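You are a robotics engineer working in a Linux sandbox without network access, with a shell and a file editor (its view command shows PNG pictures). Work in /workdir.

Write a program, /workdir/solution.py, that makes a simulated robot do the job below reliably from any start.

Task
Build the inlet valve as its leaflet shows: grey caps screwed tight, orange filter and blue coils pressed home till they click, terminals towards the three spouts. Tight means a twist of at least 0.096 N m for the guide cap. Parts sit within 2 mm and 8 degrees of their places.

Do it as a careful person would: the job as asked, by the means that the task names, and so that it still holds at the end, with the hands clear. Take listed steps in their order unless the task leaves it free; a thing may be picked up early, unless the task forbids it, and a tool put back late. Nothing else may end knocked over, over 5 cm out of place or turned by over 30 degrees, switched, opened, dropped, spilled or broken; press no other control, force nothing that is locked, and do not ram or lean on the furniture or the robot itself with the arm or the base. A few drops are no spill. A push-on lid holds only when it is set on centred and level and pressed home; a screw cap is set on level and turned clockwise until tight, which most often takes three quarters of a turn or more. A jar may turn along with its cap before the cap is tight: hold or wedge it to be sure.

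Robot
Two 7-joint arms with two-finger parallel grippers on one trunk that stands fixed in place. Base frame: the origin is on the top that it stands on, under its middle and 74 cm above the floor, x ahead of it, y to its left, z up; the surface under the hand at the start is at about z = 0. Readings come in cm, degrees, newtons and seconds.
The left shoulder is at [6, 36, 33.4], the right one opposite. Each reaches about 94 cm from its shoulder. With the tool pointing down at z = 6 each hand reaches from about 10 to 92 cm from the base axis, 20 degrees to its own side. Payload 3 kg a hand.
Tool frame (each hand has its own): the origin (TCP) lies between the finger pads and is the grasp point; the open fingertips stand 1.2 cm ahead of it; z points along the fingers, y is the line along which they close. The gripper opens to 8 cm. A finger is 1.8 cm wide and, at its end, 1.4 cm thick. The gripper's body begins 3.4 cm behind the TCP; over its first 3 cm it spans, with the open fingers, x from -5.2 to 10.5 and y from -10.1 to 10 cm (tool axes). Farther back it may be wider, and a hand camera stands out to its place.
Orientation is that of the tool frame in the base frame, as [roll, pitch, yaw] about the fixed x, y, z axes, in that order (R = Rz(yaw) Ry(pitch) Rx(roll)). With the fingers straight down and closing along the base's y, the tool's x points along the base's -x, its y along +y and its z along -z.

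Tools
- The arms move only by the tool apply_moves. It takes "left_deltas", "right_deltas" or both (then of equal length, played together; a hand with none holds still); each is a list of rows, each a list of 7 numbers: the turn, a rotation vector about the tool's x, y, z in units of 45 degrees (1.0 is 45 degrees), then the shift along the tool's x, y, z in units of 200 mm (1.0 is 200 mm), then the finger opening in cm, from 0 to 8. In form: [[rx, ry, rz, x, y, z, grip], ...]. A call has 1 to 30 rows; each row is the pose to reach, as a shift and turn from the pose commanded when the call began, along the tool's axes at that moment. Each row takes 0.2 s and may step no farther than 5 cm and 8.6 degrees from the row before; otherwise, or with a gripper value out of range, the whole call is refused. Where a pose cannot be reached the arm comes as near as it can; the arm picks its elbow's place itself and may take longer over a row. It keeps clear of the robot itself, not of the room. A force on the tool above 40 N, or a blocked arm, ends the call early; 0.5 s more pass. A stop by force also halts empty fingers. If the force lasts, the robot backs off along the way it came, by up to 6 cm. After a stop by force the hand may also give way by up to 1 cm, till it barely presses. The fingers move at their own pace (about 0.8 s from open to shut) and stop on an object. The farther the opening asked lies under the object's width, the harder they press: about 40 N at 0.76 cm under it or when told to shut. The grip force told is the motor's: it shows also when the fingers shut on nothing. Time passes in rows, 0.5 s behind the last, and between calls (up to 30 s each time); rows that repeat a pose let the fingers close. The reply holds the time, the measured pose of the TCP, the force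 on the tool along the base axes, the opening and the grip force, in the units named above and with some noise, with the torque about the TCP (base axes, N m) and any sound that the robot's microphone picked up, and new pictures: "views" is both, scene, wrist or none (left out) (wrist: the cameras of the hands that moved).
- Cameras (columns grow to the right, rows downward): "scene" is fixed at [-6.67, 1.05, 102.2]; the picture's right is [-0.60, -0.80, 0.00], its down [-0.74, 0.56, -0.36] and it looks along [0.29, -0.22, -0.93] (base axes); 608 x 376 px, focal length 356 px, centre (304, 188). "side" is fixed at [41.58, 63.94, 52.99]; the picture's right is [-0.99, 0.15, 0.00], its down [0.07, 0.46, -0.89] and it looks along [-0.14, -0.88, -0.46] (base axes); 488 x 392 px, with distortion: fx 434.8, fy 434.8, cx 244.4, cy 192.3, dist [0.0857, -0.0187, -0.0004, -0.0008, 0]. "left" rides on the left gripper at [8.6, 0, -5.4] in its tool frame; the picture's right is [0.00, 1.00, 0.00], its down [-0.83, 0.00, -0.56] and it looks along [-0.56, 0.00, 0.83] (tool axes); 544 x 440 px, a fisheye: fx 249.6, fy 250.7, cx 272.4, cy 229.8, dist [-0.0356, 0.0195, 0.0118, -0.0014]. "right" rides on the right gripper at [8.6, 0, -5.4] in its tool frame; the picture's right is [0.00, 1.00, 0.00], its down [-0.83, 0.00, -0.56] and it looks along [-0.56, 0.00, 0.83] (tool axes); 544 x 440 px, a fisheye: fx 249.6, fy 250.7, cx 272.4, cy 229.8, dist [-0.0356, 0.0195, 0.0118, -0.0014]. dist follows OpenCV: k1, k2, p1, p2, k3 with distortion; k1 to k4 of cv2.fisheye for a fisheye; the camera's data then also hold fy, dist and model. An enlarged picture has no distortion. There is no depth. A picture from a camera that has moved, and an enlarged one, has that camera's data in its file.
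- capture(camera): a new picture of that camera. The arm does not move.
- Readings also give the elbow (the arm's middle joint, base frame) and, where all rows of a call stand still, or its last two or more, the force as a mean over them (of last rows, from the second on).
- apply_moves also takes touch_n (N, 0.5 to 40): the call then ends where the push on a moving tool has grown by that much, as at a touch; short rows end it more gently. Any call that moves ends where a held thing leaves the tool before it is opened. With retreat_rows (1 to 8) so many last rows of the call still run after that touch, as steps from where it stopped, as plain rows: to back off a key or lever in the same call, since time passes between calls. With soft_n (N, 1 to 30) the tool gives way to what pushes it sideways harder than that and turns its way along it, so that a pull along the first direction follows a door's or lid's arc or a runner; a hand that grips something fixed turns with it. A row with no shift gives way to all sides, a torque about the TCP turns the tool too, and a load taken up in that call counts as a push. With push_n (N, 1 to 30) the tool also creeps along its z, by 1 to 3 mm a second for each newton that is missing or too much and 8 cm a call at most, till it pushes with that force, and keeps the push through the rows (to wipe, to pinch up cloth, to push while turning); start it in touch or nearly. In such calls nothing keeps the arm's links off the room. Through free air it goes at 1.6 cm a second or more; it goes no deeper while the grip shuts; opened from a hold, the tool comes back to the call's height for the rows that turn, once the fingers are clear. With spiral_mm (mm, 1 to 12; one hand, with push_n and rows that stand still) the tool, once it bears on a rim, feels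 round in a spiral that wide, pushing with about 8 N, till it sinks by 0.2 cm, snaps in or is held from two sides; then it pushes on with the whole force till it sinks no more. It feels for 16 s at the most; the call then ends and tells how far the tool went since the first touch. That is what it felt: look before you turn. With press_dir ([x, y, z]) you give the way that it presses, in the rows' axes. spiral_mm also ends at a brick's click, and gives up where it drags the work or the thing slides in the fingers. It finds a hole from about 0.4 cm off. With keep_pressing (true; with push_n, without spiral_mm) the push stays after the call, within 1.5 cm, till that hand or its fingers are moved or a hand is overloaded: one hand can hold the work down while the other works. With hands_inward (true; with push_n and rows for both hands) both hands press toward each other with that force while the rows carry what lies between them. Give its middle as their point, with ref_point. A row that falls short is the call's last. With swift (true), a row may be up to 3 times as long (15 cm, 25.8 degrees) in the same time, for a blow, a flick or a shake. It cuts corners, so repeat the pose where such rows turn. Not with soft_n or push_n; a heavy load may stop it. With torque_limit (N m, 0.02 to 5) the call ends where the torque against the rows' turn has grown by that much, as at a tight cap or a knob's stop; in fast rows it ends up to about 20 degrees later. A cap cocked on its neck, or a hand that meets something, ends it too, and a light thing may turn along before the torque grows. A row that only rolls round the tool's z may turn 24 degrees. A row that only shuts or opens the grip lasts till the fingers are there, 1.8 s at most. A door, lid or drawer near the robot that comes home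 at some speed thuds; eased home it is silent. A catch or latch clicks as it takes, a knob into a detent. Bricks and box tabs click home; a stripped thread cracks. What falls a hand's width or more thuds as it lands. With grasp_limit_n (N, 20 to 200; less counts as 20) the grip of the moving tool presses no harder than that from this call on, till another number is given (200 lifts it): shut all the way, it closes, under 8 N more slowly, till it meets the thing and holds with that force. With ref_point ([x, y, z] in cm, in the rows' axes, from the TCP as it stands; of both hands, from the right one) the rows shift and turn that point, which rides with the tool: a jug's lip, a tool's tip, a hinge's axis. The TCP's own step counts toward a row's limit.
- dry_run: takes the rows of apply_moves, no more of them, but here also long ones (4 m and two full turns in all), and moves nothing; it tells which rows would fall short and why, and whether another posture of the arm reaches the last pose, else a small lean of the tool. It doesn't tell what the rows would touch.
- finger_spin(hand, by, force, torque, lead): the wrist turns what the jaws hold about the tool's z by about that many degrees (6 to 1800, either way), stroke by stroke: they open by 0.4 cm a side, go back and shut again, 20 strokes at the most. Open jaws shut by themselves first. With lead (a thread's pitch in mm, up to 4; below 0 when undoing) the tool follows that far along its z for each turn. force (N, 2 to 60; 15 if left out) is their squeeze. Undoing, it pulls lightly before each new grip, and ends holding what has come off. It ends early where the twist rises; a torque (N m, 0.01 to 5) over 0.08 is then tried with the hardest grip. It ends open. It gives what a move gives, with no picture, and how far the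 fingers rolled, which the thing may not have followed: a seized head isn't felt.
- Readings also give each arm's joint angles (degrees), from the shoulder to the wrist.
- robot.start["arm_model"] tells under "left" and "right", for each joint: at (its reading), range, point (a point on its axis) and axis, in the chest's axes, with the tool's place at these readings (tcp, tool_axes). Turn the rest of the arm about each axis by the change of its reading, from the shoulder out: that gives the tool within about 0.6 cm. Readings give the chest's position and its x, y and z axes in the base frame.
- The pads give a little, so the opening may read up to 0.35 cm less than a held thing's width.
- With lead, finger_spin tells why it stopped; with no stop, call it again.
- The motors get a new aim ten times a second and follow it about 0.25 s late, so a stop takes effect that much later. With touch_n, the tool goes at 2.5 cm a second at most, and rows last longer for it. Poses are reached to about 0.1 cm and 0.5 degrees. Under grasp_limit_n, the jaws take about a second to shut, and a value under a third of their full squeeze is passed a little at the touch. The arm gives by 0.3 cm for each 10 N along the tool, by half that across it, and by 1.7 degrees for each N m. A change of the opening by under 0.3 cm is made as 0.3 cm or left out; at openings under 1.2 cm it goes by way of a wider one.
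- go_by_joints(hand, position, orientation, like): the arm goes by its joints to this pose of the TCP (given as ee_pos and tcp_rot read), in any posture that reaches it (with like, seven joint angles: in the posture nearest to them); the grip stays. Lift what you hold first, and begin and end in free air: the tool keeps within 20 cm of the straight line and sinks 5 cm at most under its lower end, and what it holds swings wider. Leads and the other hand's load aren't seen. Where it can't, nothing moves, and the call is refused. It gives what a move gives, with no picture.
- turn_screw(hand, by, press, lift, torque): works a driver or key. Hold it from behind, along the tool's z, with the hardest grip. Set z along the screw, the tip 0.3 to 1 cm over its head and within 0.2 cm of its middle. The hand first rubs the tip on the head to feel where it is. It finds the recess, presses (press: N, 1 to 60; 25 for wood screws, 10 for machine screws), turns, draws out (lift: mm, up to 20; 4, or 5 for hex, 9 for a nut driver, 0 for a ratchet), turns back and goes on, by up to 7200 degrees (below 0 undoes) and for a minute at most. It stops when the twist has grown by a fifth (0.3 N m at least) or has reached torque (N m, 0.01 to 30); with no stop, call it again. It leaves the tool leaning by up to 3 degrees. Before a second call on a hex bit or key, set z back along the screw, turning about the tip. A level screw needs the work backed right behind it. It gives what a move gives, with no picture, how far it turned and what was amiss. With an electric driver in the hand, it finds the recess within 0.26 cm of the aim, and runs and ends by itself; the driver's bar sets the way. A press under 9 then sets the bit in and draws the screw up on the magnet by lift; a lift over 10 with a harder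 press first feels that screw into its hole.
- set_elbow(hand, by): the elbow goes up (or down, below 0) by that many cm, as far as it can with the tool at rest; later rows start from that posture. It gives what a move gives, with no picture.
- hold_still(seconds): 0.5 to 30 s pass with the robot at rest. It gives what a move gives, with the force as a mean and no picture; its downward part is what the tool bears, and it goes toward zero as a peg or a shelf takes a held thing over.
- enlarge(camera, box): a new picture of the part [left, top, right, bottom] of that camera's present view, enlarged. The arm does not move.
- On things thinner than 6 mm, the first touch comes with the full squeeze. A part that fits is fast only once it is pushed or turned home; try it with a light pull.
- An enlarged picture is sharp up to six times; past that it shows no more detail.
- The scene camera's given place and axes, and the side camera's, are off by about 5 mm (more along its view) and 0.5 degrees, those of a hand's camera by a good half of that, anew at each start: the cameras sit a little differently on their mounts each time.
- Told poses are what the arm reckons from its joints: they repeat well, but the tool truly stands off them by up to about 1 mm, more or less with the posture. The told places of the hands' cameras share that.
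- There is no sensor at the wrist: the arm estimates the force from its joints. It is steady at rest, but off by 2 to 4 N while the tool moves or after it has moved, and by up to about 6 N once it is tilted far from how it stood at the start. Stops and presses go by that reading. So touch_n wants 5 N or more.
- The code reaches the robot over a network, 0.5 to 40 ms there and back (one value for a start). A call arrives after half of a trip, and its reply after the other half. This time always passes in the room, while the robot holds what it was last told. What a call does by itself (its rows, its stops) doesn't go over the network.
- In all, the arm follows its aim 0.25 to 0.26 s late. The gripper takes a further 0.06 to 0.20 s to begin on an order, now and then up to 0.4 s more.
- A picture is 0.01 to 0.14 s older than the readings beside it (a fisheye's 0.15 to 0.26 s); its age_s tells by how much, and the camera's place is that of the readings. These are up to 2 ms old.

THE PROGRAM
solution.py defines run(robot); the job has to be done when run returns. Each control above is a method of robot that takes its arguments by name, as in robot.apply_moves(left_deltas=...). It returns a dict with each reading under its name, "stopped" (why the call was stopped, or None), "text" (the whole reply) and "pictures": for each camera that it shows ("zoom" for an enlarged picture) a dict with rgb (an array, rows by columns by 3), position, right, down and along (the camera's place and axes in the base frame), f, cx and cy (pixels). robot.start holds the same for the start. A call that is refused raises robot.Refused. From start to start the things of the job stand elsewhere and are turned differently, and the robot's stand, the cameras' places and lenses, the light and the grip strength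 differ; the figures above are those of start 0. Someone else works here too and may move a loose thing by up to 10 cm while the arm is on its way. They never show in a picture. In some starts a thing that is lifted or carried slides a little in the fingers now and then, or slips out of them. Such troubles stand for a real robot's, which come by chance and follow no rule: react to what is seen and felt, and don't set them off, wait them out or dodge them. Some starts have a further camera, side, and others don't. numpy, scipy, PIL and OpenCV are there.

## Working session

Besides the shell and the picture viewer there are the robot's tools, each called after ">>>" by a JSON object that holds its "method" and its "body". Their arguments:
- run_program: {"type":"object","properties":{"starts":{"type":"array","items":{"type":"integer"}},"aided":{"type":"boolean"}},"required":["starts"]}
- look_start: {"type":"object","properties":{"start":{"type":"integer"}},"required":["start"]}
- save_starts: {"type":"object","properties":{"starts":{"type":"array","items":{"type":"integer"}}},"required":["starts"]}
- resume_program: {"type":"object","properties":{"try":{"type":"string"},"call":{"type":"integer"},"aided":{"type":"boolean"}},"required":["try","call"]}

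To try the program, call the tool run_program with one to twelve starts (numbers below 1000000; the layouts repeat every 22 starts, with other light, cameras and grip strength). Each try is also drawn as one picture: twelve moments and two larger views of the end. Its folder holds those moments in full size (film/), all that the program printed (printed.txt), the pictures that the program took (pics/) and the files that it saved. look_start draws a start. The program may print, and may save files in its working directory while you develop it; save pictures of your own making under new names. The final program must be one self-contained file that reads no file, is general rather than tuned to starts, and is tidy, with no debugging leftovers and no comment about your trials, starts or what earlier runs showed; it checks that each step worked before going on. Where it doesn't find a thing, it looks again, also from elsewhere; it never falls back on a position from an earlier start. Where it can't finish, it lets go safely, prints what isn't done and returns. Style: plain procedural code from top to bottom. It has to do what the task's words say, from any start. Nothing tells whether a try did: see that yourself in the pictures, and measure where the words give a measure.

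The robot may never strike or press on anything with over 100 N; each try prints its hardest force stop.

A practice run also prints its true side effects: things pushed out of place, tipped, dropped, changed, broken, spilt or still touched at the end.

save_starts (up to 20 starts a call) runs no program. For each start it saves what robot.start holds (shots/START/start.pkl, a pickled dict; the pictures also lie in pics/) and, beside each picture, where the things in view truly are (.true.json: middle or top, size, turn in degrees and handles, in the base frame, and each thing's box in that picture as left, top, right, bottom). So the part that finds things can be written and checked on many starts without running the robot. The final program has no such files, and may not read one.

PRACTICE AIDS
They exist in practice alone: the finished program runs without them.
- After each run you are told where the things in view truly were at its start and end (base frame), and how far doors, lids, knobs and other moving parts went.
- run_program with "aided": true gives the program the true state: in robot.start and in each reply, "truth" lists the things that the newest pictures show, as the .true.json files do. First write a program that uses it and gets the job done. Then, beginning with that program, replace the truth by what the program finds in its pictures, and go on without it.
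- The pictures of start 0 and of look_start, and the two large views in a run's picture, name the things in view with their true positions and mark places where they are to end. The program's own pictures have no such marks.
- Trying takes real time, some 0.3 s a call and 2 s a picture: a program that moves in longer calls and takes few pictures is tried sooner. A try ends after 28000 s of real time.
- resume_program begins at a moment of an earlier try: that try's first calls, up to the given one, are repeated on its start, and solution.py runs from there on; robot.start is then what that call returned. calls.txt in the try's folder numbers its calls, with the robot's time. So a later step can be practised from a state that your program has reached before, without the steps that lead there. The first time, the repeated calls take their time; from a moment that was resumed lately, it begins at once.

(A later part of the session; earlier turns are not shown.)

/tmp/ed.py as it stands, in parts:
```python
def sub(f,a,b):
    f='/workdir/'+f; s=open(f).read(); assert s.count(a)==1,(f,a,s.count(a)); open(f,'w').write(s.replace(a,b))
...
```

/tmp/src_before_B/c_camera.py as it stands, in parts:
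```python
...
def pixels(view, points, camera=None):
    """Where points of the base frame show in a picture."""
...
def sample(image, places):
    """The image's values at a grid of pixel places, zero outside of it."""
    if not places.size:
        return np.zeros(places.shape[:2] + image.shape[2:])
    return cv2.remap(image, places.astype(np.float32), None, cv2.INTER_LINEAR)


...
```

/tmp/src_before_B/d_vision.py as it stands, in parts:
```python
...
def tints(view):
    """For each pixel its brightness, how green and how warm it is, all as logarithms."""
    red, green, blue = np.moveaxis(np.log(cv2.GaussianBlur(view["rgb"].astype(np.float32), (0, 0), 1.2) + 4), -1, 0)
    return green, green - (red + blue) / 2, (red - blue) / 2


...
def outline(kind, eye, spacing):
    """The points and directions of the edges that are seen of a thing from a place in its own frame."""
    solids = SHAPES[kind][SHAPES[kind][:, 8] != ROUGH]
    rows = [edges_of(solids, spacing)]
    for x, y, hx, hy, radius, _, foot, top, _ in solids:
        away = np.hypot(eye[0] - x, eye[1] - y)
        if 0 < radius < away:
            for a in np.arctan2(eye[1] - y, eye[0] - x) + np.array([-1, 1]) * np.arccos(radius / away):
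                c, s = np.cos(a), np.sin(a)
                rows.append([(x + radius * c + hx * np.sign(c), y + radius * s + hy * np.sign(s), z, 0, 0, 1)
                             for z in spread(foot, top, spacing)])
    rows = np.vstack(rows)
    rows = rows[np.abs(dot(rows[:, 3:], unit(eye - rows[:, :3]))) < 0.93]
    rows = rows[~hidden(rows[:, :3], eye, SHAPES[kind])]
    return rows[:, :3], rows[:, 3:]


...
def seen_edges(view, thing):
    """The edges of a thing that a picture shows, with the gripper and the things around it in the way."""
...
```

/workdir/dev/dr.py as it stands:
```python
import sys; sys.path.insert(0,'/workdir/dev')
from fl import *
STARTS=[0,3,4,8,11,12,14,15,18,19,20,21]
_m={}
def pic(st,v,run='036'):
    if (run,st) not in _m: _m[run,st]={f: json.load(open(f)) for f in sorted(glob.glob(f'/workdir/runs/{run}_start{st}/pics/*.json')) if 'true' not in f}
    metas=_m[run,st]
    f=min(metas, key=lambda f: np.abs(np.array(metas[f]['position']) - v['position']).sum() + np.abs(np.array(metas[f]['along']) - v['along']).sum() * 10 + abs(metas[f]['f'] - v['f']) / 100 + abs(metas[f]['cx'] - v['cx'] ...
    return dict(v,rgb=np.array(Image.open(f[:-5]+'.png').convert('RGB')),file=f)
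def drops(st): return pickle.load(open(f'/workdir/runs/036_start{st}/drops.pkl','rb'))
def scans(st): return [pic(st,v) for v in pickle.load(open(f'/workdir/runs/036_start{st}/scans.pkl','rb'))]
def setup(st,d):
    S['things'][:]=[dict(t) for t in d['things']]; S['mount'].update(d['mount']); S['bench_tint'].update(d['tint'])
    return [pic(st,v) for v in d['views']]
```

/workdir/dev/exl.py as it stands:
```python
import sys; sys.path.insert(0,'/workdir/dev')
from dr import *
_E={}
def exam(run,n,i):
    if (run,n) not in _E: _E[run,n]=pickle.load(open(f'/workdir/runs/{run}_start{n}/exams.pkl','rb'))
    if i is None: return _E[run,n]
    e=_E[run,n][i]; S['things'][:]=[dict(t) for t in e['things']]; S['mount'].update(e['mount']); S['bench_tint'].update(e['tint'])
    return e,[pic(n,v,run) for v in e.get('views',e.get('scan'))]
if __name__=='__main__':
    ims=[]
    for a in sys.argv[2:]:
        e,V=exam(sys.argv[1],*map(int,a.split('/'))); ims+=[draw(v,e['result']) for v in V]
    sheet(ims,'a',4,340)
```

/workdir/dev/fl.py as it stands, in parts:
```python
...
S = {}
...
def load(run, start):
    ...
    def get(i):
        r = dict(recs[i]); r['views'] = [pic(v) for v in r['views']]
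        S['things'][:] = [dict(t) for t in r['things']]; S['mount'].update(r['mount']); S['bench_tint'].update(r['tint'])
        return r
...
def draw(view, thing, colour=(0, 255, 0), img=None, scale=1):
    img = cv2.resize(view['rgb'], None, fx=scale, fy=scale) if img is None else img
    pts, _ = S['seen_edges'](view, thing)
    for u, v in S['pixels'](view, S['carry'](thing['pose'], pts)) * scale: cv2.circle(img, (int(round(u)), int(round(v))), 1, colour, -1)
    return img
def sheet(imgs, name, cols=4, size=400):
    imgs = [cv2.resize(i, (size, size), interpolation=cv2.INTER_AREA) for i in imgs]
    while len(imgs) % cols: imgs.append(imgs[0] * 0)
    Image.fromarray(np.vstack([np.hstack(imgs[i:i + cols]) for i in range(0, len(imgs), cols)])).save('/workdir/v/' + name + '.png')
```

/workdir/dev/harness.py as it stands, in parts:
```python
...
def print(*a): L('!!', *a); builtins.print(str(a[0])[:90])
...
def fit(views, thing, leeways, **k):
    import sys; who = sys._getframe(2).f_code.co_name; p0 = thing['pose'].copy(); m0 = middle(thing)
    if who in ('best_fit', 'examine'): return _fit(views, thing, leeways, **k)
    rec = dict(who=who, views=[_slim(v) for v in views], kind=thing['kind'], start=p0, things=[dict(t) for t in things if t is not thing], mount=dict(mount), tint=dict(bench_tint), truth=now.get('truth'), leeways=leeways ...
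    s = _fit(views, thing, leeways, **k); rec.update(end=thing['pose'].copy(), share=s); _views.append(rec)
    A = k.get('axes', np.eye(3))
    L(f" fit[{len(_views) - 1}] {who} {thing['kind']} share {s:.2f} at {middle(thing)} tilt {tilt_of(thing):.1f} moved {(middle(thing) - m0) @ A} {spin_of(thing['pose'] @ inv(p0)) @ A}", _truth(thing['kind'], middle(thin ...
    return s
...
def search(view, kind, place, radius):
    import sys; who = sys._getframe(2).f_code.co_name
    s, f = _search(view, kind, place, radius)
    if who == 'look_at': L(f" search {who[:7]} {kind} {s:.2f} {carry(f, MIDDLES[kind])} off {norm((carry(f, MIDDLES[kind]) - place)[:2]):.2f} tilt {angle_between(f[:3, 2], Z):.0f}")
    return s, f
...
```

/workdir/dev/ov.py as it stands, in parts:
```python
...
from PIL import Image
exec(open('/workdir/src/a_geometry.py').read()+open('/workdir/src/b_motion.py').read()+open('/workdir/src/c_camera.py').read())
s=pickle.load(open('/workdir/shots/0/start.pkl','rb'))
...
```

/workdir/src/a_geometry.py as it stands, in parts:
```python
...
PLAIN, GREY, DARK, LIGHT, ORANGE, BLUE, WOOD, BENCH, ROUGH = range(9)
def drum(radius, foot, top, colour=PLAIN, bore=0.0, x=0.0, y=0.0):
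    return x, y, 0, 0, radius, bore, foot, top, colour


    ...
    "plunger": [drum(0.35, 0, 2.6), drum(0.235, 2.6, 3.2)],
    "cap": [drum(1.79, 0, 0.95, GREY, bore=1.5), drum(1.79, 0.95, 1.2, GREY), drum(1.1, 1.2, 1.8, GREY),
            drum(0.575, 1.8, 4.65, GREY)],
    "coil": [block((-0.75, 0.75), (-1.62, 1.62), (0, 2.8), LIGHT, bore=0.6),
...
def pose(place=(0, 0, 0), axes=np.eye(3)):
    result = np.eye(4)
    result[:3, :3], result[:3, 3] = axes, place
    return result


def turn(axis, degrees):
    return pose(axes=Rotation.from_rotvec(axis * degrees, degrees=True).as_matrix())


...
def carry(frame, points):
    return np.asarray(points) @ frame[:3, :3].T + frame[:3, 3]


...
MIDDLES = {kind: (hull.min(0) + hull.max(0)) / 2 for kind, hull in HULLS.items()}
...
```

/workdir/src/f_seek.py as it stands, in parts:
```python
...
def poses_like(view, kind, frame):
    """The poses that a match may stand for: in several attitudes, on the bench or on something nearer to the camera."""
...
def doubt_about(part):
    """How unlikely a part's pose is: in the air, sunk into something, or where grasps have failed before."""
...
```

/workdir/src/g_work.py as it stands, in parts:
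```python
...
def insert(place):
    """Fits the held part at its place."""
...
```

```bash
cd /workdir && cat > /tmp/pl3.py <<'EOF'
import sys; sys.path.insert(0,'/workdir/dev')
from exl import *
import time
kind=sys.argv[1]; half=int(sys.argv[2])
src='''
def ribs_seen(views, frame):
    line = carry(frame, np.outer(np.arange(2.65, 3.15, 0.03), Z))
    steps = [np.median(np.abs(np.diff(sample(tints(view)[0], pixels(view, line)[None])))) for view in views]
    return min(1, np.mean(steps) / 0.08)
def exam2(kind, frames, views):
    place = np.mean([carry(f, MIDDLES[kind]) for f in frames], axis=0)
    n = len(frames)
    if len(frames) > 1: 
        frames = frames + poses_like(views[0], kind, search(views[0], kind, carry(frames[0], MIDDLES[kind]), 1.2)[1])
    m = len(frames)
    if kind == "plunger" and n > 1:
        frames = frames + [f @ pose(2.6 * Z) @ turn(Y, 180) for f in frames if abs(f[2, 2]) < 0.6]
    parts = [dict(kind=kind, pose=frame, propped=True, src=(i >= n) + (i >= m)) for i, frame in enumerate(frames)]
    for part in parts:
        share = fit(views, part, (0.4, 0.4, 0.4, 12, 12, 12), widths=(0.35, 0.25, 0.18, 0.12, 0.07, 0.04, 0.03))
        part["raw"] = share; part["doubt"] = doubt_about(part); part["ribs"] = ribs_seen(views, part["pose"]); part["n"] = len(seen_edges(views[0], part)[0])
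    return parts
'''
exec(src,S)
rows=pickle.load(open('/tmp/exset.pkl','rb'))
R=[r for r in rows if r['kind']==kind and (r['true'] or r['run']=='041' and r['share']>(0.4 if kind=='plunger' else 0.2))]
out=[]
for r in R[half::2]:
    e,V=exam(r['run'],r['n'],r['i']); t0=time.time()
    P=S['exam2'](kind,e['frames'],V); out.append((r,P))
    print(r['run'],r['n'],r['i'],len(P),'%.0fs'%(time.time()-t0),flush=True)
pickle.dump(out,open(f'/tmp/ex_{kind}{half}.pkl','wb'))
EOF
export OMP_NUM_THREADS=1 OPENBLAS_NUM_THREADS=1; (timeout 560 python /tmp/pl3.py plunger 0 > /tmp/o0 2>&1 &  timeout 560 python /tmp/pl3.py plunger 1 > /tmp/o1 2>&1; wait); tail -5 /tmp/o0 /tmp/o1
```

```text
tail: option used in invalid context -- 5
```

```bash
cd /workdir && tail -n 4 /tmp/o0; tail -n 4 /tmp/o1; cat > /tmp/pl4.py <<'EOF'
import sys; sys.path.insert(0,'/workdir/dev')
from exl import *
kind=sys.argv[1]
out=sum((pickle.load(open(f'/tmp/ex_{kind}{h}.pkl','rb')) for h in (0,1)),[])
ims=[]
for r,P in sorted(out,key=lambda o:not o[0]['true']):
    for p in P:
        p['share']=p['raw']-p['doubt']+((0.35*p['ribs']-0.23) if kind=='plunger' else 0); p['merit']=p['share']*p['n']**0.3
    b=[max([p for p in P if p['src'] in s],key=lambda p:p['merit']) for s in ((0,),(0,2),(0,1,2))]
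    t=r['true']
    print('T' if t else 'F',r['run'],r['n'],r['i'],'m%.2f old %.2f |'%(r['match'],r['share']),*['%.2f t%3.0f e%.2f r%.1f s%d|'%(p['share'],S['tilt_of'](p),np.linalg.norm(S['middle'](p)-t['centre']) if t else 0,p['ribs'],p['src']) for p in b],t['tilt'] if t else '')
EOF
python /tmp/pl4.py plunger
```

```text
041 3 18 50 14s
041 3 34 22 7s
041 4 5 21 6s
041 8 0 1 0s
041 3 32 22 8s
041 3 39 22 5s
041 4 7 20 4s
041 8 6 46 10s
T 038 11 9 m0.00 old 0.63 | 0.63 t  6 e0.33 r0.7 s0| 0.63 t  6 e0.33 r0.7 s0| 0.63 t  6 e0.33 r0.7 s0| 0
T 038 14 2 m0.83 old 0.74 | 0.86 t 86 e0.15 r1.0 s0| 0.86 t 86 e0.15 r1.0 s0| 0.86 t 86 e0.15 r1.0 s0| 89
T 038 15 8 m0.79 old 0.69 | 0.80 t 91 e0.06 r1.0 s0| 0.89 t 95 e0.13 r1.0 s2| 0.89 t 95 e0.13 r1.0 s2| 90
T 038 18 8 m0.00 old 0.80 | 0.92 t  1 e0.16 r1.0 s0| 0.92 t  1 e0.16 r1.0 s0| 0.92 t  1 e0.16 r1.0 s0| 0
T 038 8 9 m0.71 old 0.71 | 0.83 t 86 e0.11 r1.0 s0| 0.83 t 86 e0.11 r1.0 s0| 0.83 t 86 e0.11 r1.0 s0| 90
T 041 0 3 m0.77 old 0.71 | 0.83 t 87 e0.26 r1.0 s0| 0.83 t 88 e0.26 r1.0 s2| 0.83 t 88 e0.26 r1.0 s2| 90
T 041 12 8 m0.89 old 0.77 | 0.89 t 91 e0.17 r1.0 s0| 0.89 t 91 e0.17 r1.0 s0| 0.89 t 91 e0.17 r1.0 s0| 90
T 041 12 37 m0.75 old 0.23 | 0.24 t145 e1.80 r0.6 s0| 0.82 t 97 e0.22 r1.0 s2| 0.82 t 97 e0.22 r1.0 s2| 90
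T 041 14 6 m0.78 old 0.73 | 0.85 t 88 e0.19 r1.0 s0| 0.85 t 88 e0.19 r1.0 s0| 0.85 t 88 e0.19 r1.0 s0| 90
T 041 14 26 m0.87 old 0.76 | 0.88 t 88 e0.09 r1.0 s0| 0.88 t 88 e0.09 r1.0 s0| 0.90 t 89 e0.09 r1.0 s1| 90
T 041 15 7 m0.00 old 0.79 | 0.77 t  2 e0.18 r0.6 s0| 0.77 t  2 e0.18 r0.6 s0| 0.77 t  2 e0.18 r0.6 s0| 0
T 041 18 4 m0.72 old 0.68 | 0.80 t 92 e0.24 r1.0 s0| 0.81 t 91 e0.23 r1.0 s2| 0.81 t 91 e0.23 r1.0 s2| 90
T 041 19 17 m0.63 old 0.48 | 0.51 t 93 e0.17 r1.0 s0| 0.51 t 93 e0.17 r1.0 s0| 0.54 t 93 e0.17 r1.0 s1| 90
T 041 19 49 m0.64 old 0.71 | 0.83 t 96 e0.13 r1.0 s0| 0.83 t 96 e0.13 r1.0 s0| 0.83 t 96 e0.13 r1.0 s0| 90
T 041 20 5 m0.79 old 0.60 | 0.72 t 87 e0.28 r1.0 s0| 0.80 t 95 e0.13 r1.0 s2| 0.80 t 95 e0.13 r1.0 s2| 90
T 041 21 0 m0.00 old 0.79 | 0.79 t  2 e0.11 r0.7 s0| 0.79 t  2 e0.11 r0.7 s0| 0.79 t  2 e0.11 r0.7 s0| 0
T 041 21 11 m0.72 old 0.65 | 0.77 t 93 e0.17 r1.0 s0| 0.83 t 90 e0.21 r1.0 s2| 0.83 t 90 e0.21 r1.0 s2| 90
T 041 3 18 m0.72 old 0.45 | 0.47 t 92 e0.20 r1.0 s0| 0.74 t 95 e0.10 r1.0 s2| 0.74 t 95 e0.10 r1.0 s2| 90
T 041 4 5 m0.74 old 0.69 | 0.81 t 91 e0.14 r1.0 s0| 0.84 t 93 e0.15 r1.0 s2| 0.84 t 93 e0.15 r1.0 s2| 90
T 041 8 0 m0.00 old 0.85 | 0.90 t  0 e0.20 r0.7 s0| 0.90 t  0 e0.20 r0.7 s0| 0.90 t  0 e0.20 r0.7 s0| 0
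T 038 12 6 m0.00 old 0.81 | 0.71 t  2 e0.25 r0.3 s0| 0.71 t  2 e0.25 r0.3 s0| 0.71 t  2 e0.25 r0.3 s0| 0
T 038 14 6 m0.71 old 0.54 | 0.66 t 88 e0.27 r1.0 s0| 0.67 t 87 e0.24 r1.0 s2| 0.67 t 87 e0.24 r1.0 s2| 90
T 038 15 11 m0.76 old 0.54 | 0.39 t 44 e0.66 r1.0 s0| 0.39 t 44 e0.66 r1.0 s0| 0.41 t 61 e0.68 r1.0 s1| 89
T 038 4 4 m0.73 old 0.69 | 0.67 t 83 e0.04 r1.0 s0| 0.81 t 89 e0.21 r1.0 s2| 0.83 t 90 e0.20 r1.0 s1| 90
T 041 0 1 m0.77 old 0.63 | 0.75 t 96 e0.16 r1.0 s0| 0.81 t 86 e0.30 r1.0 s2| 0.81 t 86 e0.30 r1.0 s2| 90
T 041 11 14 m0.86 old 0.48 | 0.60 t 70 e0.39 r1.0 s0| 0.70 t116 e0.18 r1.0 s2| 0.70 t116 e0.18 r1.0 s2| 90
T 041 12 2 m0.00 old 0.81 | 0.75 t  2 e0.08 r0.4 s0| 0.75 t  2 e0.08 r0.4 s0| 0.75 t  2 e0.08 r0.4 s0| 0
T 041 12 11 m0.67 old 0.52 | 0.64 t 88 e0.39 r1.0 s0| 0.67 t 89 e0.36 r1.0 s2| 0.68 t 91 e0.19 r1.0 s1| 90
T 041 12 14 m0.75 old 0.35 | 0.28 t 97 e1.86 r0.9 s0| 0.70 t 95 e0.24 r1.0 s2| 0.73 t 96 e0.22 r1.0 s1| 90
T 041 12 34 m0.65 old 0.28 | 0.50 t105 e0.21 r1.0 s0| 0.58 t 87 e0.43 r1.0 s2| 0.65 t 84 e0.19 r1.0 s1| 90
T 041 14 9 m0.00 old 0.82 | 0.84 t  1 e0.17 r0.7 s0| 0.84 t  1 e0.17 r0.7 s0| 0.84 t  1 e0.17 r0.7 s0| 0
T 041 15 4 m0.81 old 0.65 | 0.77 t 96 e0.15 r1.0 s0| 0.77 t 96 e0.16 r1.0 s2| 0.81 t 97 e0.20 r1.0 s1| 90
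T 041 15 12 m0.73 old 0.56 | 0.36 t 92 e0.26 r0.1 s0| 0.46 t 91 e0.39 r1.0 s2| 0.88 t 88 e0.31 r1.0 s1| 89
T 041 18 2 m0.70 old 0.62 | 0.74 t 86 e0.07 r1.0 s0| 0.83 t 87 e0.06 r1.0 s2| 0.83 t 87 e0.06 r1.0 s2| 90
T 041 18 8 m0.86 old 0.79 | 0.91 t 91 e0.06 r1.0 s0| 0.91 t 91 e0.06 r1.0 s0| 0.91 t 91 e0.06 r1.0 s0| 90
T 041 20 3 m0.82 old 0.76 | 0.89 t 90 e0.13 r1.0 s0| 0.89 t 90 e0.13 r1.0 s0| 0.89 t 90 e0.13 r1.0 s0| 90
T 041 20 11 m0.89 old 0.75 | 0.87 t 86 e0.12 r1.0 s0| 0.87 t 86 e0.12 r1.0 s0| 0.87 t 86 e0.12 r1.0 s0| 90
T 041 21 7 m0.00 old 0.80 | 0.76 t  0 e0.20 r0.6 s0| 0.76 t  0 e0.20 r0.6 s0| 0.76 t  0 e0.20 r0.6 s0| 0
T 041 3 15 m0.00 old 0.80 | 0.85 t  1 e0.13 r0.7 s0| 0.85 t  1 e0.13 r0.7 s0| 0.85 t  1 e0.13 r0.7 s0| 0
T 041 4 7 m0.81 old 0.73 | 0.85 t 91 e0.22 r1.0 s0| 0.85 t 91 e0.22 r1.0 s0| 0.85 t 91 e0.22 r1.0 s0| 90
T 041 8 6 m0.78 old 0.70 | 0.82 t 89 e0.21 r1.0 s0| 0.82 t 89 e0.21 r1.0 s0| 0.83 t 89 e0.21 r1.0 s1| 90
F 041 11 16 m0.00 old 0.50 | 0.35 t101 e0.00 r0.2 s0| 0.35 t101 e0.00 r0.2 s0| 0.35 t101 e0.00 r0.2 s0| 
F 041 11 29 m0.71 old 0.54 | 0.40 t 97 e0.00 r0.3 s0| 0.43 t124 e0.00 r0.8 s2| 0.43 t124 e0.00 r0.8 s2| 
F 041 11 32 m0.70 old 0.53 | 0.33 t 87 e0.00 r0.1 s0| 0.34 t 88 e0.00 r0.1 s2| 0.34 t 88 e0.00 r0.1 s2| 
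F 041 11 37 m0.75 old 0.82 | 0.59 t179 e0.00 r0.0 s0| 0.59 t179 e0.00 r0.0 s0| 0.59 t179 e0.00 r0.0 s0| 
F 041 12 12 m0.62 old 0.45 | 0.27 t 98 e0.00 r0.1 s0| 0.20 t 87 e0.00 r0.0 s2| 0.20 t 87 e0.00 r0.0 s2| 
F 041 12 27 m0.70 old 0.58 | 0.37 t 97 e0.00 r0.1 s0| 0.37 t 97 e0.00 r0.1 s0| 0.37 t 97 e0.00 r0.1 s0| 
F 041 15 13 m0.71 old 0.44 | 0.22 t174 e0.00 r0.0 s0| 0.22 t174 e0.00 r0.0 s0| 0.22 t174 e0.00 r0.0 s0| 
F 041 15 28 m0.75 old 0.41 | 0.19 t 88 e0.00 r0.0 s0| 0.23 t 88 e0.00 r0.1 s2| 0.23 t 88 e0.00 r0.1 s2| 
F 041 19 22 m0.56 old 0.52 | 0.55 t101 e0.00 r0.2 s0| 0.55 t101 e0.00 r0.2 s0| 0.39 t104 e0.00 r0.1 s1| 
F 041 19 29 m0.71 old 0.53 | 0.32 t 87 e0.00 r0.0 s0| 0.33 t 88 e0.00 r0.1 s2| 0.33 t 88 e0.00 r0.1 s2| 
F 041 19 32 m0.72 old 0.48 | 0.26 t 93 e0.00 r0.0 s0| 0.26 t 93 e0.00 r0.0 s0| 0.26 t 93 e0.00 r0.0 s0| 
F 041 19 34 m0.70 old 0.51 | 0.30 t 89 e0.00 r0.1 s0| 0.30 t 88 e0.00 r0.1 s2| 0.30 t 88 e0.00 r0.1 s2| 
F 041 19 39 m0.71 old 0.50 | 0.28 t 89 e0.00 r0.0 s0| 0.28 t 89 e0.00 r0.0 s0| 0.28 t 89 e0.00 r0.0 s0| 
F 041 3 34 m0.71 old 0.46 | 0.24 t 94 e0.00 r0.0 s0| 0.24 t 94 e0.00 r0.0 s0| 0.35 t 87 e0.00 r0.3 s1| 
F 041 11 20 m0.60 old 0.52 | 0.30 t 89 e0.00 r0.0 s0| 0.31 t 88 e0.00 r0.0 s2| 0.31 t 88 e0.00 r0.0 s2| 
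F 041 11 31 m0.73 old 0.53 | 0.31 t 89 e0.00 r0.0 s0| 0.31 t 89 e0.00 r0.0 s0| 0.31 t 89 e0.00 r0.0 s0| 
F 041 11 36 m0.75 old 0.53 | 0.31 t 92 e0.00 r0.0 s0| 0.31 t 92 e0.00 r0.0 s0| 0.31 t 92 e0.00 r0.0 s0| 
F 041 12 52 m0.70 old 0.60 | 0.42 t 90 e0.00 r0.1 s0| 0.42 t 90 e0.00 r0.1 s0| 0.42 t 90 e0.00 r0.1 s0| 
F 041 15 21 m0.57 old 0.52 | 0.47 t100 e0.00 r0.5 s0| 0.47 t100 e0.00 r0.5 s0| 0.47 t100 e0.00 r0.5 s0| 
F 041 19 18 m0.63 old 0.45 | 0.35 t 95 e0.00 r0.4 s0| 0.35 t 95 e0.00 r0.4 s0| 0.35 t 95 e0.00 r0.4 s0| 
F 041 19 28 m0.72 old 0.51 | 0.29 t 84 e0.00 r0.0 s0| 0.31 t 94 e0.00 r0.0 s2| 0.31 t 94 e0.00 r0.0 s2| 
F 041 19 30 m0.71 old 0.54 | 0.33 t 88 e0.00 r0.1 s0| 0.33 t 88 e0.00 r0.1 s2| 0.33 t 88 e0.00 r0.1 s2| 
F 041 19 33 m0.72 old 0.50 | 0.29 t 89 e0.00 r0.1 s0| 0.29 t 88 e0.00 r0.1 s2| 0.29 t 88 e0.00 r0.1 s2| 
F 041 19 37 m0.74 old 0.51 | 0.29 t 88 e0.00 r0.0 s0| 0.29 t 88 e0.00 r0.0 s2| 0.30 t 88 e0.00 r0.0 s1| 
F 041 19 47 m0.55 old 0.52 | 0.44 t104 e0.00 r0.3 s0| 0.44 t104 e0.00 r0.3 s0| 0.44 t104 e0.00 r0.3 s0| 
F 041 3 32 m0.70 old 0.40 | 0.19 t 90 e0.00 r0.1 s0| 0.22 t 88 e0.00 r0.1 s2| 0.22 t 88 e0.00 r0.1 s2| 
F 041 3 39 m0.74 old 0.54 | 0.35 t 94 e0.00 r0.1 s0| 0.35 t 94 e0.00 r0.1 s2| 0.35 t 94 e0.00 r0.1 s2| 
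```

```bash
cd /workdir && export OMP_NUM_THREADS=1 OPENBLAS_NUM_THREADS=1; (timeout 560 python /tmp/pl3.py cap 0 > /tmp/o0 2>&1 &  timeout 560 python /tmp/pl3.py cap 1 > /tmp/o1 2>&1; wait); tail -n 2 /tmp/o0; python /tmp/pl4.py cap; cat > /tmp/pl5.py <<'EOF'
import sys; sys.path.insert(0,'/workdir/dev')
from exl import *
kind=sys.argv[1]
out=sum((pickle.load(open(f'/tmp/ex_{kind}{h}.pkl','rb')) for h in (0,1)),[])
ims=[]
for r,P in sorted(out,key=lambda o:not o[0]['true']):
    if not r['true']: continue
    e,V=exam(r['run'],r['n'],r['i'])
    p=max(P,key=lambda p:(p['raw']-p['doubt'])*p['n']**0.3)
    ims+=[draw(v,p) for v in V]
sheet(ims[:30],'a',6,260)
EOF
python /tmp/pl5.py cap
```

```text
041 8 13 1 1s
041 8 15 1 1s
T 038 0 5 m0.81 old 0.46 | 0.46 t109 e0.06 r0.1 s0| 0.46 t109 e0.06 r0.1 s0| 0.46 t109 e0.06 r0.1 s1| 111
T 041 0 7 m0.78 old 0.43 | 0.45 t109 e0.09 r0.0 s0| 0.45 t109 e0.09 r0.0 s0| 0.45 t109 e0.09 r0.0 s0| 111
T 041 11 1 m0.83 old 0.49 | 0.49 t110 e0.29 r0.1 s0| 0.49 t110 e0.29 r0.1 s0| 0.53 t112 e0.17 r0.1 s1| 111
T 041 14 11 m0.86 old 0.42 | 0.44 t109 e0.21 r0.0 s0| 0.44 t109 e0.21 r0.0 s0| 0.44 t109 e0.22 r0.0 s1| 111
T 041 19 1 m0.80 old 0.45 | 0.45 t108 e0.25 r0.0 s0| 0.45 t108 e0.25 r0.0 s0| 0.45 t108 e0.25 r0.0 s1| 111
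T 041 4 17 m0.68 old 0.55 | 0.55 t107 e0.12 r0.0 s0| 0.55 t107 e0.12 r0.0 s0| 0.55 t107 e0.12 r0.0 s0| 110
T 041 8 8 m0.71 old 0.54 | 0.54 t109 e0.28 r0.0 s0| 0.54 t109 e0.28 r0.0 s0| 0.54 t109 e0.28 r0.0 s0| 111
T 038 8 22 m0.80 old 0.57 | 0.57 t111 e0.18 r0.0 s0| 0.57 t111 e0.18 r0.0 s0| 0.57 t111 e0.18 r0.0 s0| 111
T 041 21 13 m0.76 old 0.50 | 0.50 t108 e0.12 r0.0 s0| 0.50 t108 e0.12 r0.0 s0| 0.50 t108 e0.12 r0.0 s0| 111
T 041 3 2 m0.73 old 0.58 | 0.58 t109 e0.07 r0.1 s0| 0.58 t109 e0.07 r0.1 s0| 0.60 t109 e0.07 r0.1 s1| 111
T 041 8 17 m0.76 old 0.33 | 0.33 t 93 e0.51 r0.1 s0| 0.33 t 93 e0.51 r0.1 s0| 0.61 t110 e0.12 r0.0 s1| 111
F 041 0 11 m0.00 old 0.24 | 0.24 t  3 e0.00 r0.1 s0| 0.24 t  3 e0.00 r0.1 s0| 0.24 t  3 e0.00 r0.1 s0| 
F 041 14 16 m0.00 old 0.27 | 0.27 t  3 e0.00 r0.3 s0| 0.27 t  3 e0.00 r0.3 s0| 0.27 t  3 e0.00 r0.3 s0| 
F 041 19 6 m0.00 old 0.24 | 0.24 t  2 e0.00 r0.1 s0| 0.24 t  2 e0.00 r0.1 s0| 0.24 t  2 e0.00 r0.1 s0| 
F 041 21 16 m0.00 old 0.23 | 0.23 t  4 e0.00 r0.0 s0| 0.23 t  4 e0.00 r0.0 s0| 0.23 t  4 e0.00 r0.0 s0| 
F 041 21 18 m0.00 old 0.26 | 0.26 t  3 e0.00 r0.1 s0| 0.26 t  3 e0.00 r0.1 s0| 0.26 t  3 e0.00 r0.1 s0| 
F 041 3 5 m0.00 old 0.21 | 0.21 t  2 e0.00 r0.0 s0| 0.21 t  2 e0.00 r0.0 s0| 0.21 t  2 e0.00 r0.0 s0| 
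F 041 4 22 m0.00 old 0.35 | 0.35 t  3 e0.00 r0.2 s0| 0.35 t  3 e0.00 r0.2 s0| 0.35 t  3 e0.00 r0.2 s0| 
F 041 8 13 m0.00 old 0.36 | 0.36 t 11 e0.00 r0.1 s0| 0.36 t 11 e0.00 r0.1 s0| 0.36 t 11 e0.00 r0.1 s0| 
F 041 8 15 m0.00 old 0.40 | 0.40 t  3 e0.00 r0.0 s0| 0.40 t  3 e0.00 r0.0 s0| 0.40 t  3 e0.00 r0.0 s0| 
F 041 0 10 m0.00 old 0.23 | 0.23 t  4 e0.00 r0.2 s0| 0.23 t  4 e0.00 r0.2 s0| 0.23 t  4 e0.00 r0.2 s0| 
F 041 0 12 m0.00 old 0.22 | 0.22 t 12 e0.00 r0.0 s0| 0.22 t 12 e0.00 r0.0 s0| 0.22 t 12 e0.00 r0.0 s0| 
F 041 11 6 m0.00 old 0.22 | 0.22 t  7 e0.00 r0.0 s0| 0.22 t  7 e0.00 r0.0 s0| 0.22 t  7 e0.00 r0.0 s0| 
F 041 14 15 m0.00 old 0.24 | 0.24 t  7 e0.00 r1.0 s0| 0.24 t  7 e0.00 r1.0 s0| 0.24 t  7 e0.00 r1.0 s0| 
F 041 14 17 m0.00 old 0.22 | 0.22 t 10 e0.00 r0.0 s0| 0.22 t 10 e0.00 r0.0 s0| 0.22 t 10 e0.00 r0.0 s0| 
F 041 19 5 m0.00 old 0.21 | 0.21 t  5 e0.00 r0.0 s0| 0.21 t  5 e0.00 r0.0 s0| 0.21 t  5 e0.00 r0.0 s0| 
F 041 21 17 m0.00 old 0.23 | 0.23 t  4 e0.00 r0.0 s0| 0.23 t  4 e0.00 r0.0 s0| 0.23 t  4 e0.00 r0.0 s0| 
F 041 3 7 m0.00 old 0.31 | 0.31 t  8 e0.00 r0.3 s0| 0.31 t  8 e0.00 r0.3 s0| 0.31 t  8 e0.00 r0.3 s0| 
F 041 4 21 m0.00 old 0.34 | 0.34 t  7 e0.00 r0.4 s0| 0.34 t  7 e0.00 r0.4 s0| 0.34 t  7 e0.00 r0.4 s0| 
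F 041 4 23 m0.00 old 0.27 | 0.27 t  3 e0.00 r0.7 s0| 0.27 t  3 e0.00 r0.7 s0| 0.27 t  3 e0.00 r0.7 s0| 
F 041 8 12 m0.64 old 0.26 | 0.26 t108 e0.00 r0.2 s0| 0.26 t108 e0.00 r0.2 s0| 0.26 t108 e0.00 r0.2 s0| 
F 041 8 14 m0.00 old 0.39 | 0.39 t  9 e0.00 r0.2 s0| 0.39 t  9 e0.00 r0.2 s0| 0.39 t  9 e0.00 r0.2 s0| 
```

View /workdir/v/a.png

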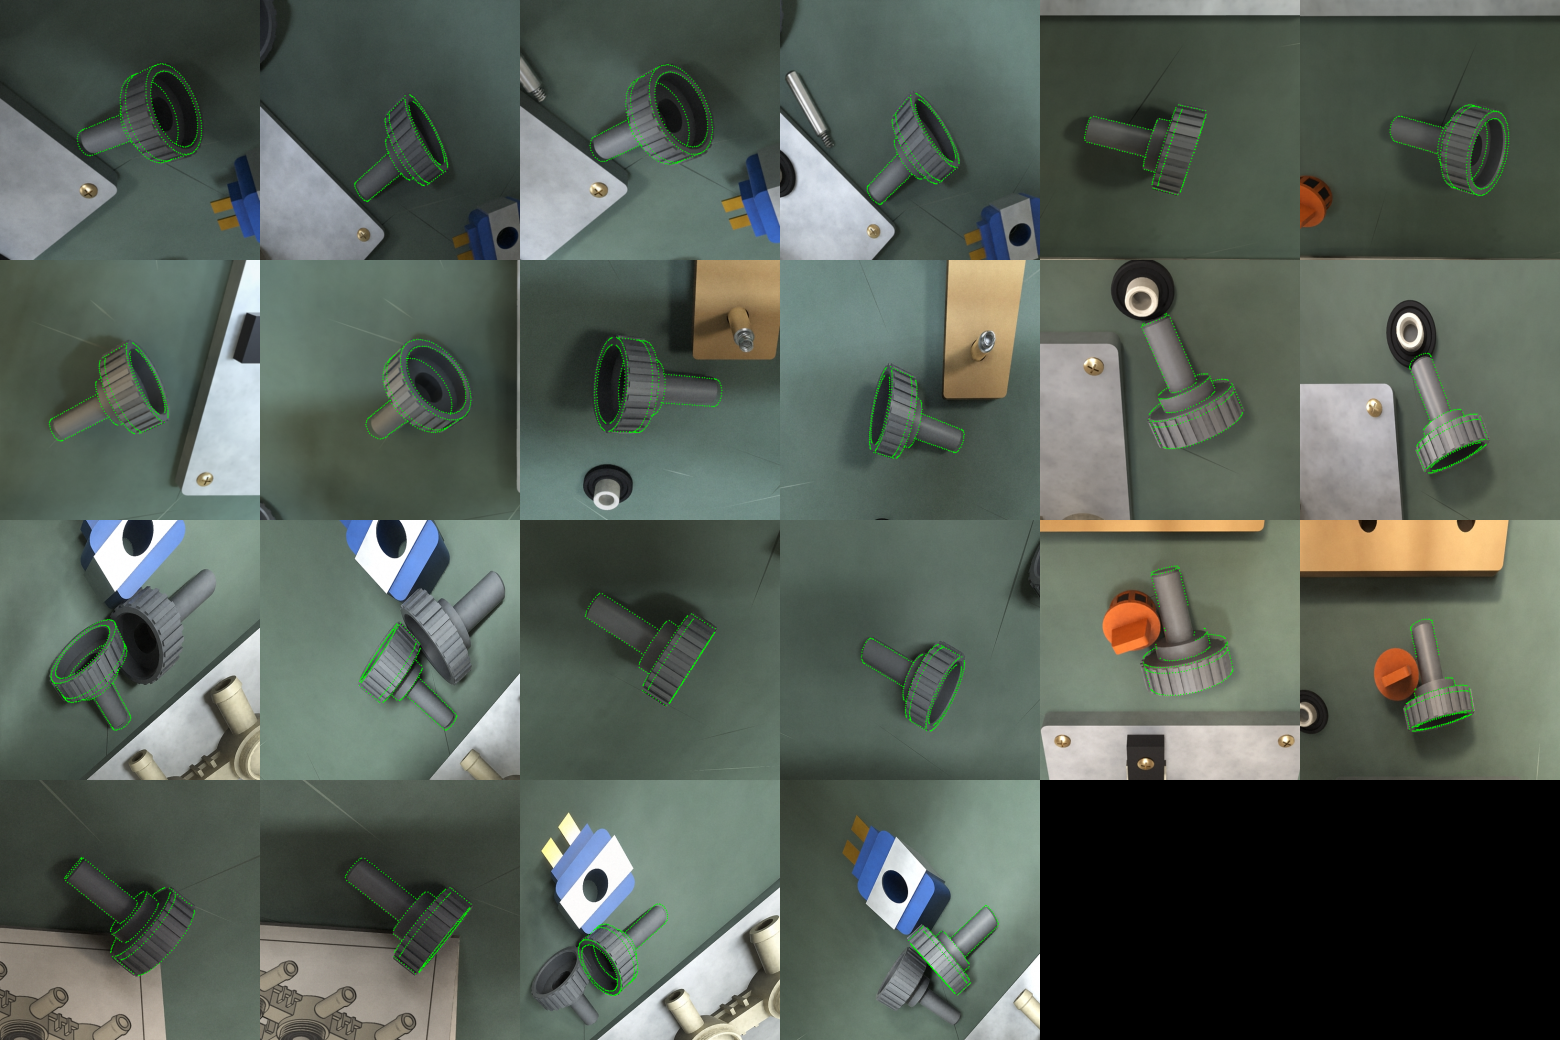

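```bash
cd /workdir && cp -r src /tmp/src_before_ribs && python - <<'EOF'
exec(open('/workdir/dev/ed.py').read())
sub('src/a_geometry.py','''    "cap": [drum(1.79, 0, 0.95, GREY, bore=1.5), drum(1.79, 0.95, 1.2, GREY), drum(1.1, 1.2, 1.8, GREY),
            drum(0.575, 1.8, 4.65, GREY)],''','''    "cap": [drum(1.79, 0, 1.18, GREY, bore=1.5), drum(1.7, 0.95, 1.21, ROUGH + GREY), drum(1.1, 1.21, 1.8, GREY),
            drum(0.575, 1.8, 4.65, GREY)],''')
sub('src/d_vision.py','SHAPES[kind][:, 8] != ROUGH]','SHAPES[kind][:, 8] < ROUGH]')
EOF
grep -n "ROUGH" src/*.py
cat > /tmp/capchk.py <<'EOF'
import sys; sys.path.insert(0,'/workdir/dev')
from fl import *
for n in (0,3,6,8,11,15):
    try: recs,get=load('035',n)
    except Exception as e: print(n,e); continue
    for i,r in enumerate(recs):
        if r['kind']=='cap' and r['who'] in('look_at','check_fitted','seen_shift') and 'shifts' not in r:
            r=get(i); t=dict(kind='cap',pose=r['start'].copy())
            s=S['fit'](r['views'],t,r['leeways'],**r['k'])
            print(n,i,r['who'],'%.2f -> %.2f'%(r['share'],s),'tilt %.0f'%S['tilt_of'](t),S['middle'](t)-S['middle'](dict(kind='cap',pose=r['end'])))
EOF
python /tmp/capchk.py
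```

```text
src/a_geometry.py:55:# A ROUGH one only stands for the room that something takes up: its edges are not looked for.
src/a_geometry.py:56:PLAIN, GREY, DARK, LIGHT, ORANGE, BLUE, WOOD, BENCH, ROUGH = range(9)
src/a_geometry.py:75:    "cap": [drum(1.79, 0, 1.18, GREY, bore=1.5), drum(1.7, 0.95, 1.21, ROUGH + GREY), drum(1.1, 1.21, 1.8, GREY),
src/a_geometry.py:85:    + [block((-1, 1), (8 * side, 10.6 * side), (1, 2.9), ROUGH) for side in (-1, 1)]
src/a_geometry.py:88:        block((-4.3, -1.5), (y - 0.55, y + 0.55), (1.3, 2.5), ROUGH))],
src/d_vision.py:106:    solids = SHAPES[kind][SHAPES[kind][:, 8] < ROUGH]
src/d_vision.py:136:    colours = np.concatenate([SHAPES[kind][gaps.argmin(1)[face], 8] % ROUGH, np.full(ring.sum(), BENCH)])
src/d_vision.py:174:               for colour in range(ROUGH)]
3 64 look_at 0.64 -> 0.78 tilt 112 [-0.   -0.   -0.01]
8 [Errno 2] No such file or directory: '/workdir/runs/035_start8/fits.pkl'
11 [Errno 2] No such file or directory: '/workdir/runs/035_start11/fits.pkl'
15 [Errno 2] No such file or directory: '/workdir/runs/035_start15/fits.pkl'
```

```bash
cd /workdir && ls runs | grep 035; sed -i 's/for n in (0,3,6,8,11,15):/for n in [int(d.split("start")[1]) for d in glob.glob("\/workdir\/runs\/035_start*") if os.path.isdir(d)][:7]:/; s/ and .shifts. not in r:/ and "shifts" not in r:/' /tmp/capchk.py && python /tmp/capchk.py 2>&1 | head -70; python - <<'EOF'
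import pickle,collections
r=pickle.load(open('/workdir/runs/035_start3/fits.pkl','rb'))
print(collections.Counter((x['who'],x['kind']) for x in r))
EOF
```

```text
035_start0
035_start1
035_start10
035_start13
035_start16
035_start17
035_start2
035_start3
035_start5
035_start6
035_start7
035_start9
13 20 look_at 0.57 -> 0.70 tilt 110 [-0.01 -0.   -0.  ]
13 67 look_at 0.61 -> 0.73 tilt 111 [-0.01  0.    0.  ]
13 70 look_at 0.57 -> 0.75 tilt 113 [0.02 0.01 0.02]
13 73 look_at 0.52 -> 0.47 tilt 0 [-0.02 -0.01 -0.  ]
13 78 look_at 0.64 -> 0.83 tilt 112 [0.05 0.05 0.08]
13 81 look_at 0.50 -> 0.45 tilt 0 [-0.01 -0.    0.  ]
13 86 look_at 0.48 -> 0.55 tilt 112 [-0.01 -0.01 -0.03]
13 89 look_at 0.64 -> 0.80 tilt 112 [-0.02 -0.    0.02]
13 92 look_at 0.59 -> 0.55 tilt 0 [-0.01 -0.   -0.  ]
13 99 seen_shift 0.54 -> 0.50 tilt 0 [ 0. -0. -0.]
13 104 seen_shift 0.74 -> 0.62 tilt 0 [-0.   -0.    0.01]
13 112 seen_shift 0.70 -> 0.55 tilt 0 [-0.   -0.    0.01]
16 15 look_at 0.58 -> 0.72 tilt 112 [-0.02 -0.01 -0.01]
16 64 look_at 0.11 -> 0.14 tilt 113 [-0.01 -0.19  0.  ]
16 66 look_at 0.68 -> 0.67 tilt 0 [-0.  0.  0.]
16 72 look_at 0.59 -> 0.88 tilt 113 [ 0.07  0.08 -0.05]
16 75 look_at 0.65 -> 0.75 tilt 111 [-0. -0. -0.]
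16 78 look_at 0.65 -> 0.59 tilt 0 [ 0.  0. -0.]
16 83 look_at 0.54 -> 0.64 tilt 112 [0.   0.01 0.  ]
16 86 look_at 0.64 -> 0.76 tilt 110 [0.04 0.   0.03]
16 89 look_at 0.63 -> 0.58 tilt 0 [ 0.  0. -0.]
16 96 seen_shift 0.72 -> 0.66 tilt 0 [-0.    0.    0.01]
16 101 seen_shift 0.70 -> 0.64 tilt 0 [ 0. -0.  0.]
16 106 seen_shift 0.69 -> 0.64 tilt 0 [-0.  0.  0.]
5 68 look_at 0.49 -> 0.70 tilt 110 [-0.13 -0.05 -0.03]
5 71 look_at 0.66 -> 0.63 tilt 0 [ 0.  0. -0.]
5 72 look_at 0.26 -> 0.31 tilt 117 [-0.18 -0.14  0.  ]
5 74 look_at 0.65 -> 0.63 tilt 0 [ 0. -0. -0.]
5 79 look_at 0.56 -> 0.75 tilt 110 [-0.11 -0.04 -0.17]
5 82 look_at 0.61 -> 0.58 tilt 0 [-0. -0.  0.]
5 87 look_at 0.52 -> 0.65 tilt 109 [0.   0.   0.01]
5 90 look_at 0.59 -> 0.73 tilt 113 [-0.01  0.01  0.01]
5 93 look_at 0.63 -> 0.60 tilt 0 [-0. -0. -0.]
5 101 seen_shift 0.83 -> 0.64 tilt 0 [0.   0.   0.01]
5 108 seen_shift 0.87 -> 0.67 tilt 0 [ 0.   -0.    0.01]
10 68 look_at 0.64 -> 0.79 tilt 113 [ 0.   -0.   -0.01]
10 71 look_at 0.60 -> 0.59 tilt 0 [ 0. -0.  0.]
10 76 look_at 0.61 -> 0.72 tilt 110 [ 0.08  0.01 -0.11]
10 79 look_at 0.64 -> 0.60 tilt 0 [ 0.  0. -0.]
10 84 look_at 0.69 -> 0.78 tilt 112 [-0. -0. -0.]
10 87 look_at 0.61 -> 0.57 tilt 0 [ 0.  0. -0.]
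10 95 seen_shift 0.74 -> 0.68 tilt 0 [-0.  0. -0.]
10 100 seen_shift 0.70 -> 0.66 tilt 0 [0.   0.   0.01]
10 108 seen_shift 0.90 -> 0.69 tilt 0 [ 0. -0.  0.]
2 15 look_at 0.55 -> 0.72 tilt 110 [-0.02  0.02 -0.03]
2 16 look_at 0.56 -> 0.71 tilt 110 [-0.01  0.01 -0.01]
2 59 look_at 0.63 -> 0.80 tilt 113 [0. 0. 0.]
2 62 look_at 0.62 -> 0.61 tilt 0 [ 0.  0. -0.]
2 67 look_at 0.58 -> 0.79 tilt 111 [-0.06  0.01  0.05]
2 70 look_at 0.65 -> 0.62 tilt 0 [0. 0. 0.]
2 75 look_at 0.15 -> 0.13 tilt 109 [ 0.05  0.02 -0.01]
2 77 look_at 0.56 -> 0.71 tilt 110 [-0.  0.  0.]
2 80 look_at 0.54 -> 0.72 tilt 113 [-0.07 -0.03  0.17]
2 83 look_at 0.61 -> 0.58 tilt 0 [ 0.  0. -0.]
2 90 seen_shift 0.66 -> 0.61 tilt 0 [-0. -0. -0.]
2 98 seen_shift 0.86 -> 0.67 tilt 0 [ 0.   -0.    0.01]
2 106 seen_shift 0.68 -> 0.60 tilt 0 [0. 0. 0.]
Counter({('find', 'plunger'): 10, ('look_at_held', 'diaphragm'): 8, ('look_at', 'plunger'): 6, ('check_fitted', 'diaphragm'): 5, ('look_at_held', 'plunger'): 5, ('look_at', 'diaphragm'): 4, ('seen_shift', 'valve'): 4, ('look_at_held', 'coil'): 4, ('find', 'coil'): 3, ('find', 'cap'): 3, ('find', 'diaphragm'): 3, ('calibrate', 'valve'): 2, ('look_at_held', 'filter'): 2, ('seen_shift', 'diaphragm'): 2, ('check_fitted', 'plunger'): 2, ('look_at', 'coil'): 2, ('look_at_held', 'cap'): 2, ('find', 'valve'): 1, ('find', 'rack'): 1, ('take_stock', 'rack'): 1, ('find', 'filter'): 1, ('look_at', 'filter'): 1, ('check_fitted', 'filter'): 1, ('look_at', 'cap'): 1})
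```

```bash
cd /workdir && cat > /tmp/capd.py <<'EOF'
import sys; sys.path.insert(0,'/workdir/dev')
from fl import *
ims=[]
for n,i in ((13,73),(13,81),(13,99),(5,101)):
    recs,get=load('035',n); r=get(i); t=dict(kind='cap',pose=r['start'].copy())
    s=S['fit'](r['views'],t,r['leeways'],**r['k'])
    v=r['views'][0]; c=S['pixels'](v,S['middle'](t)).astype(int); h=190
    g=(255*(v['rgb']/255.)**0.6).astype(np.uint8)
    d=draw(dict(v,rgb=g),t)
    sl=(slice(max(0,c[1]-h),c[1]+h),slice(max(0,c[0]-h),c[0]+h))
    ims+=[g[sl],d[sl]]
sheet(ims,'a',4,400)
EOF
python /tmp/capd.py
```

```text
(no output)
```

View /workdir/v/a.png

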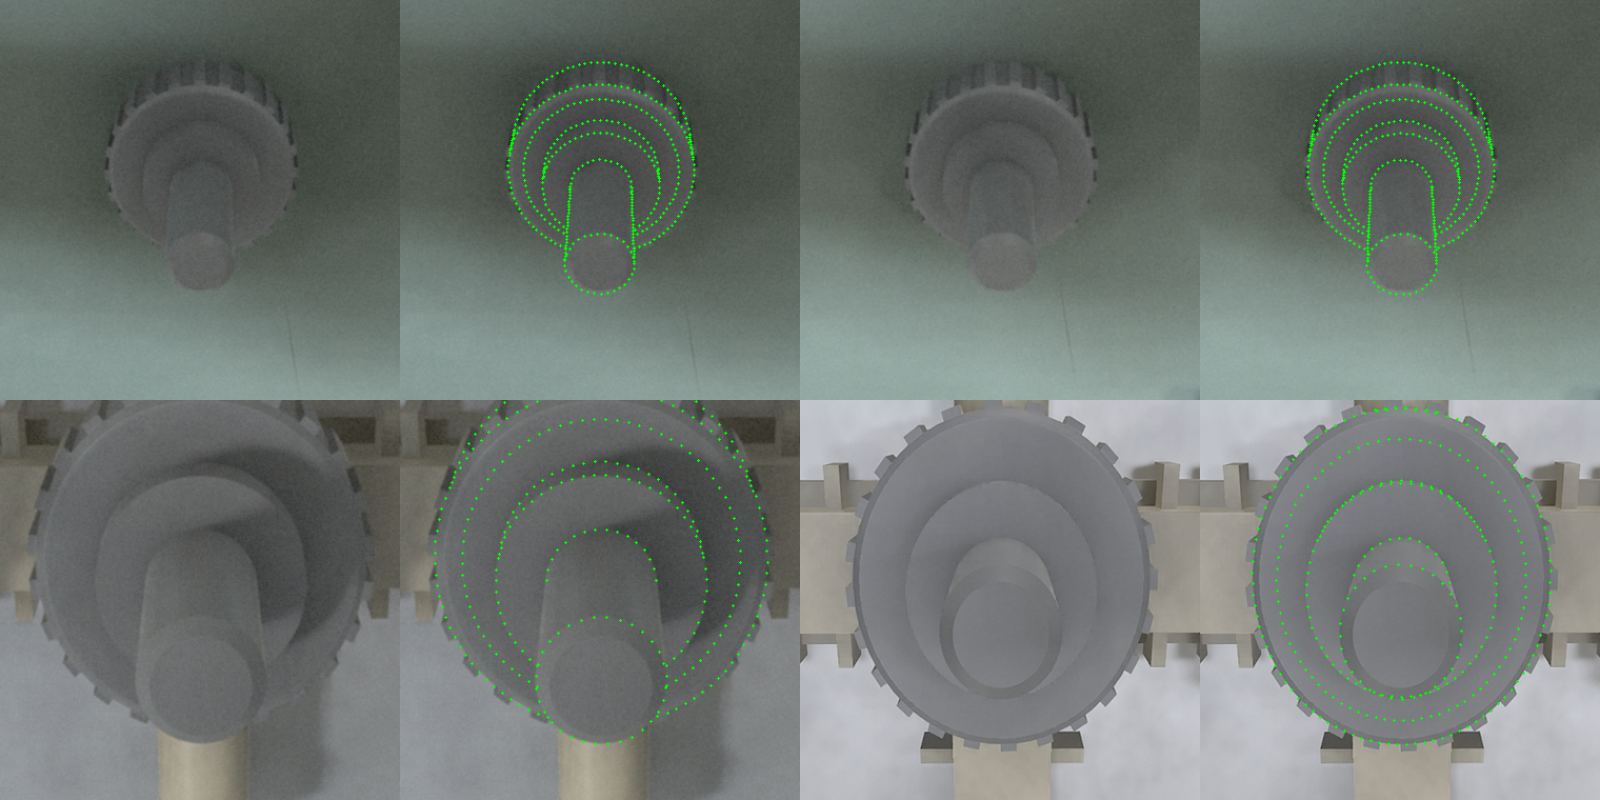

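```bash
cd /workdir && sed -i 's/drum(1.79, 0, 1.18, GREY, bore=1.5)/drum(1.79, 0, 1.15, GREY, bore=1.5)/' src/a_geometry.py && python /tmp/capchk.py 2>&1 | awk '{print $3,$4,$6,$8,$9,$10,$11,$12}' | sort -k4,4n -k1,1 | column -c 200 | head -50
```

```text
bash: column: command not found
```

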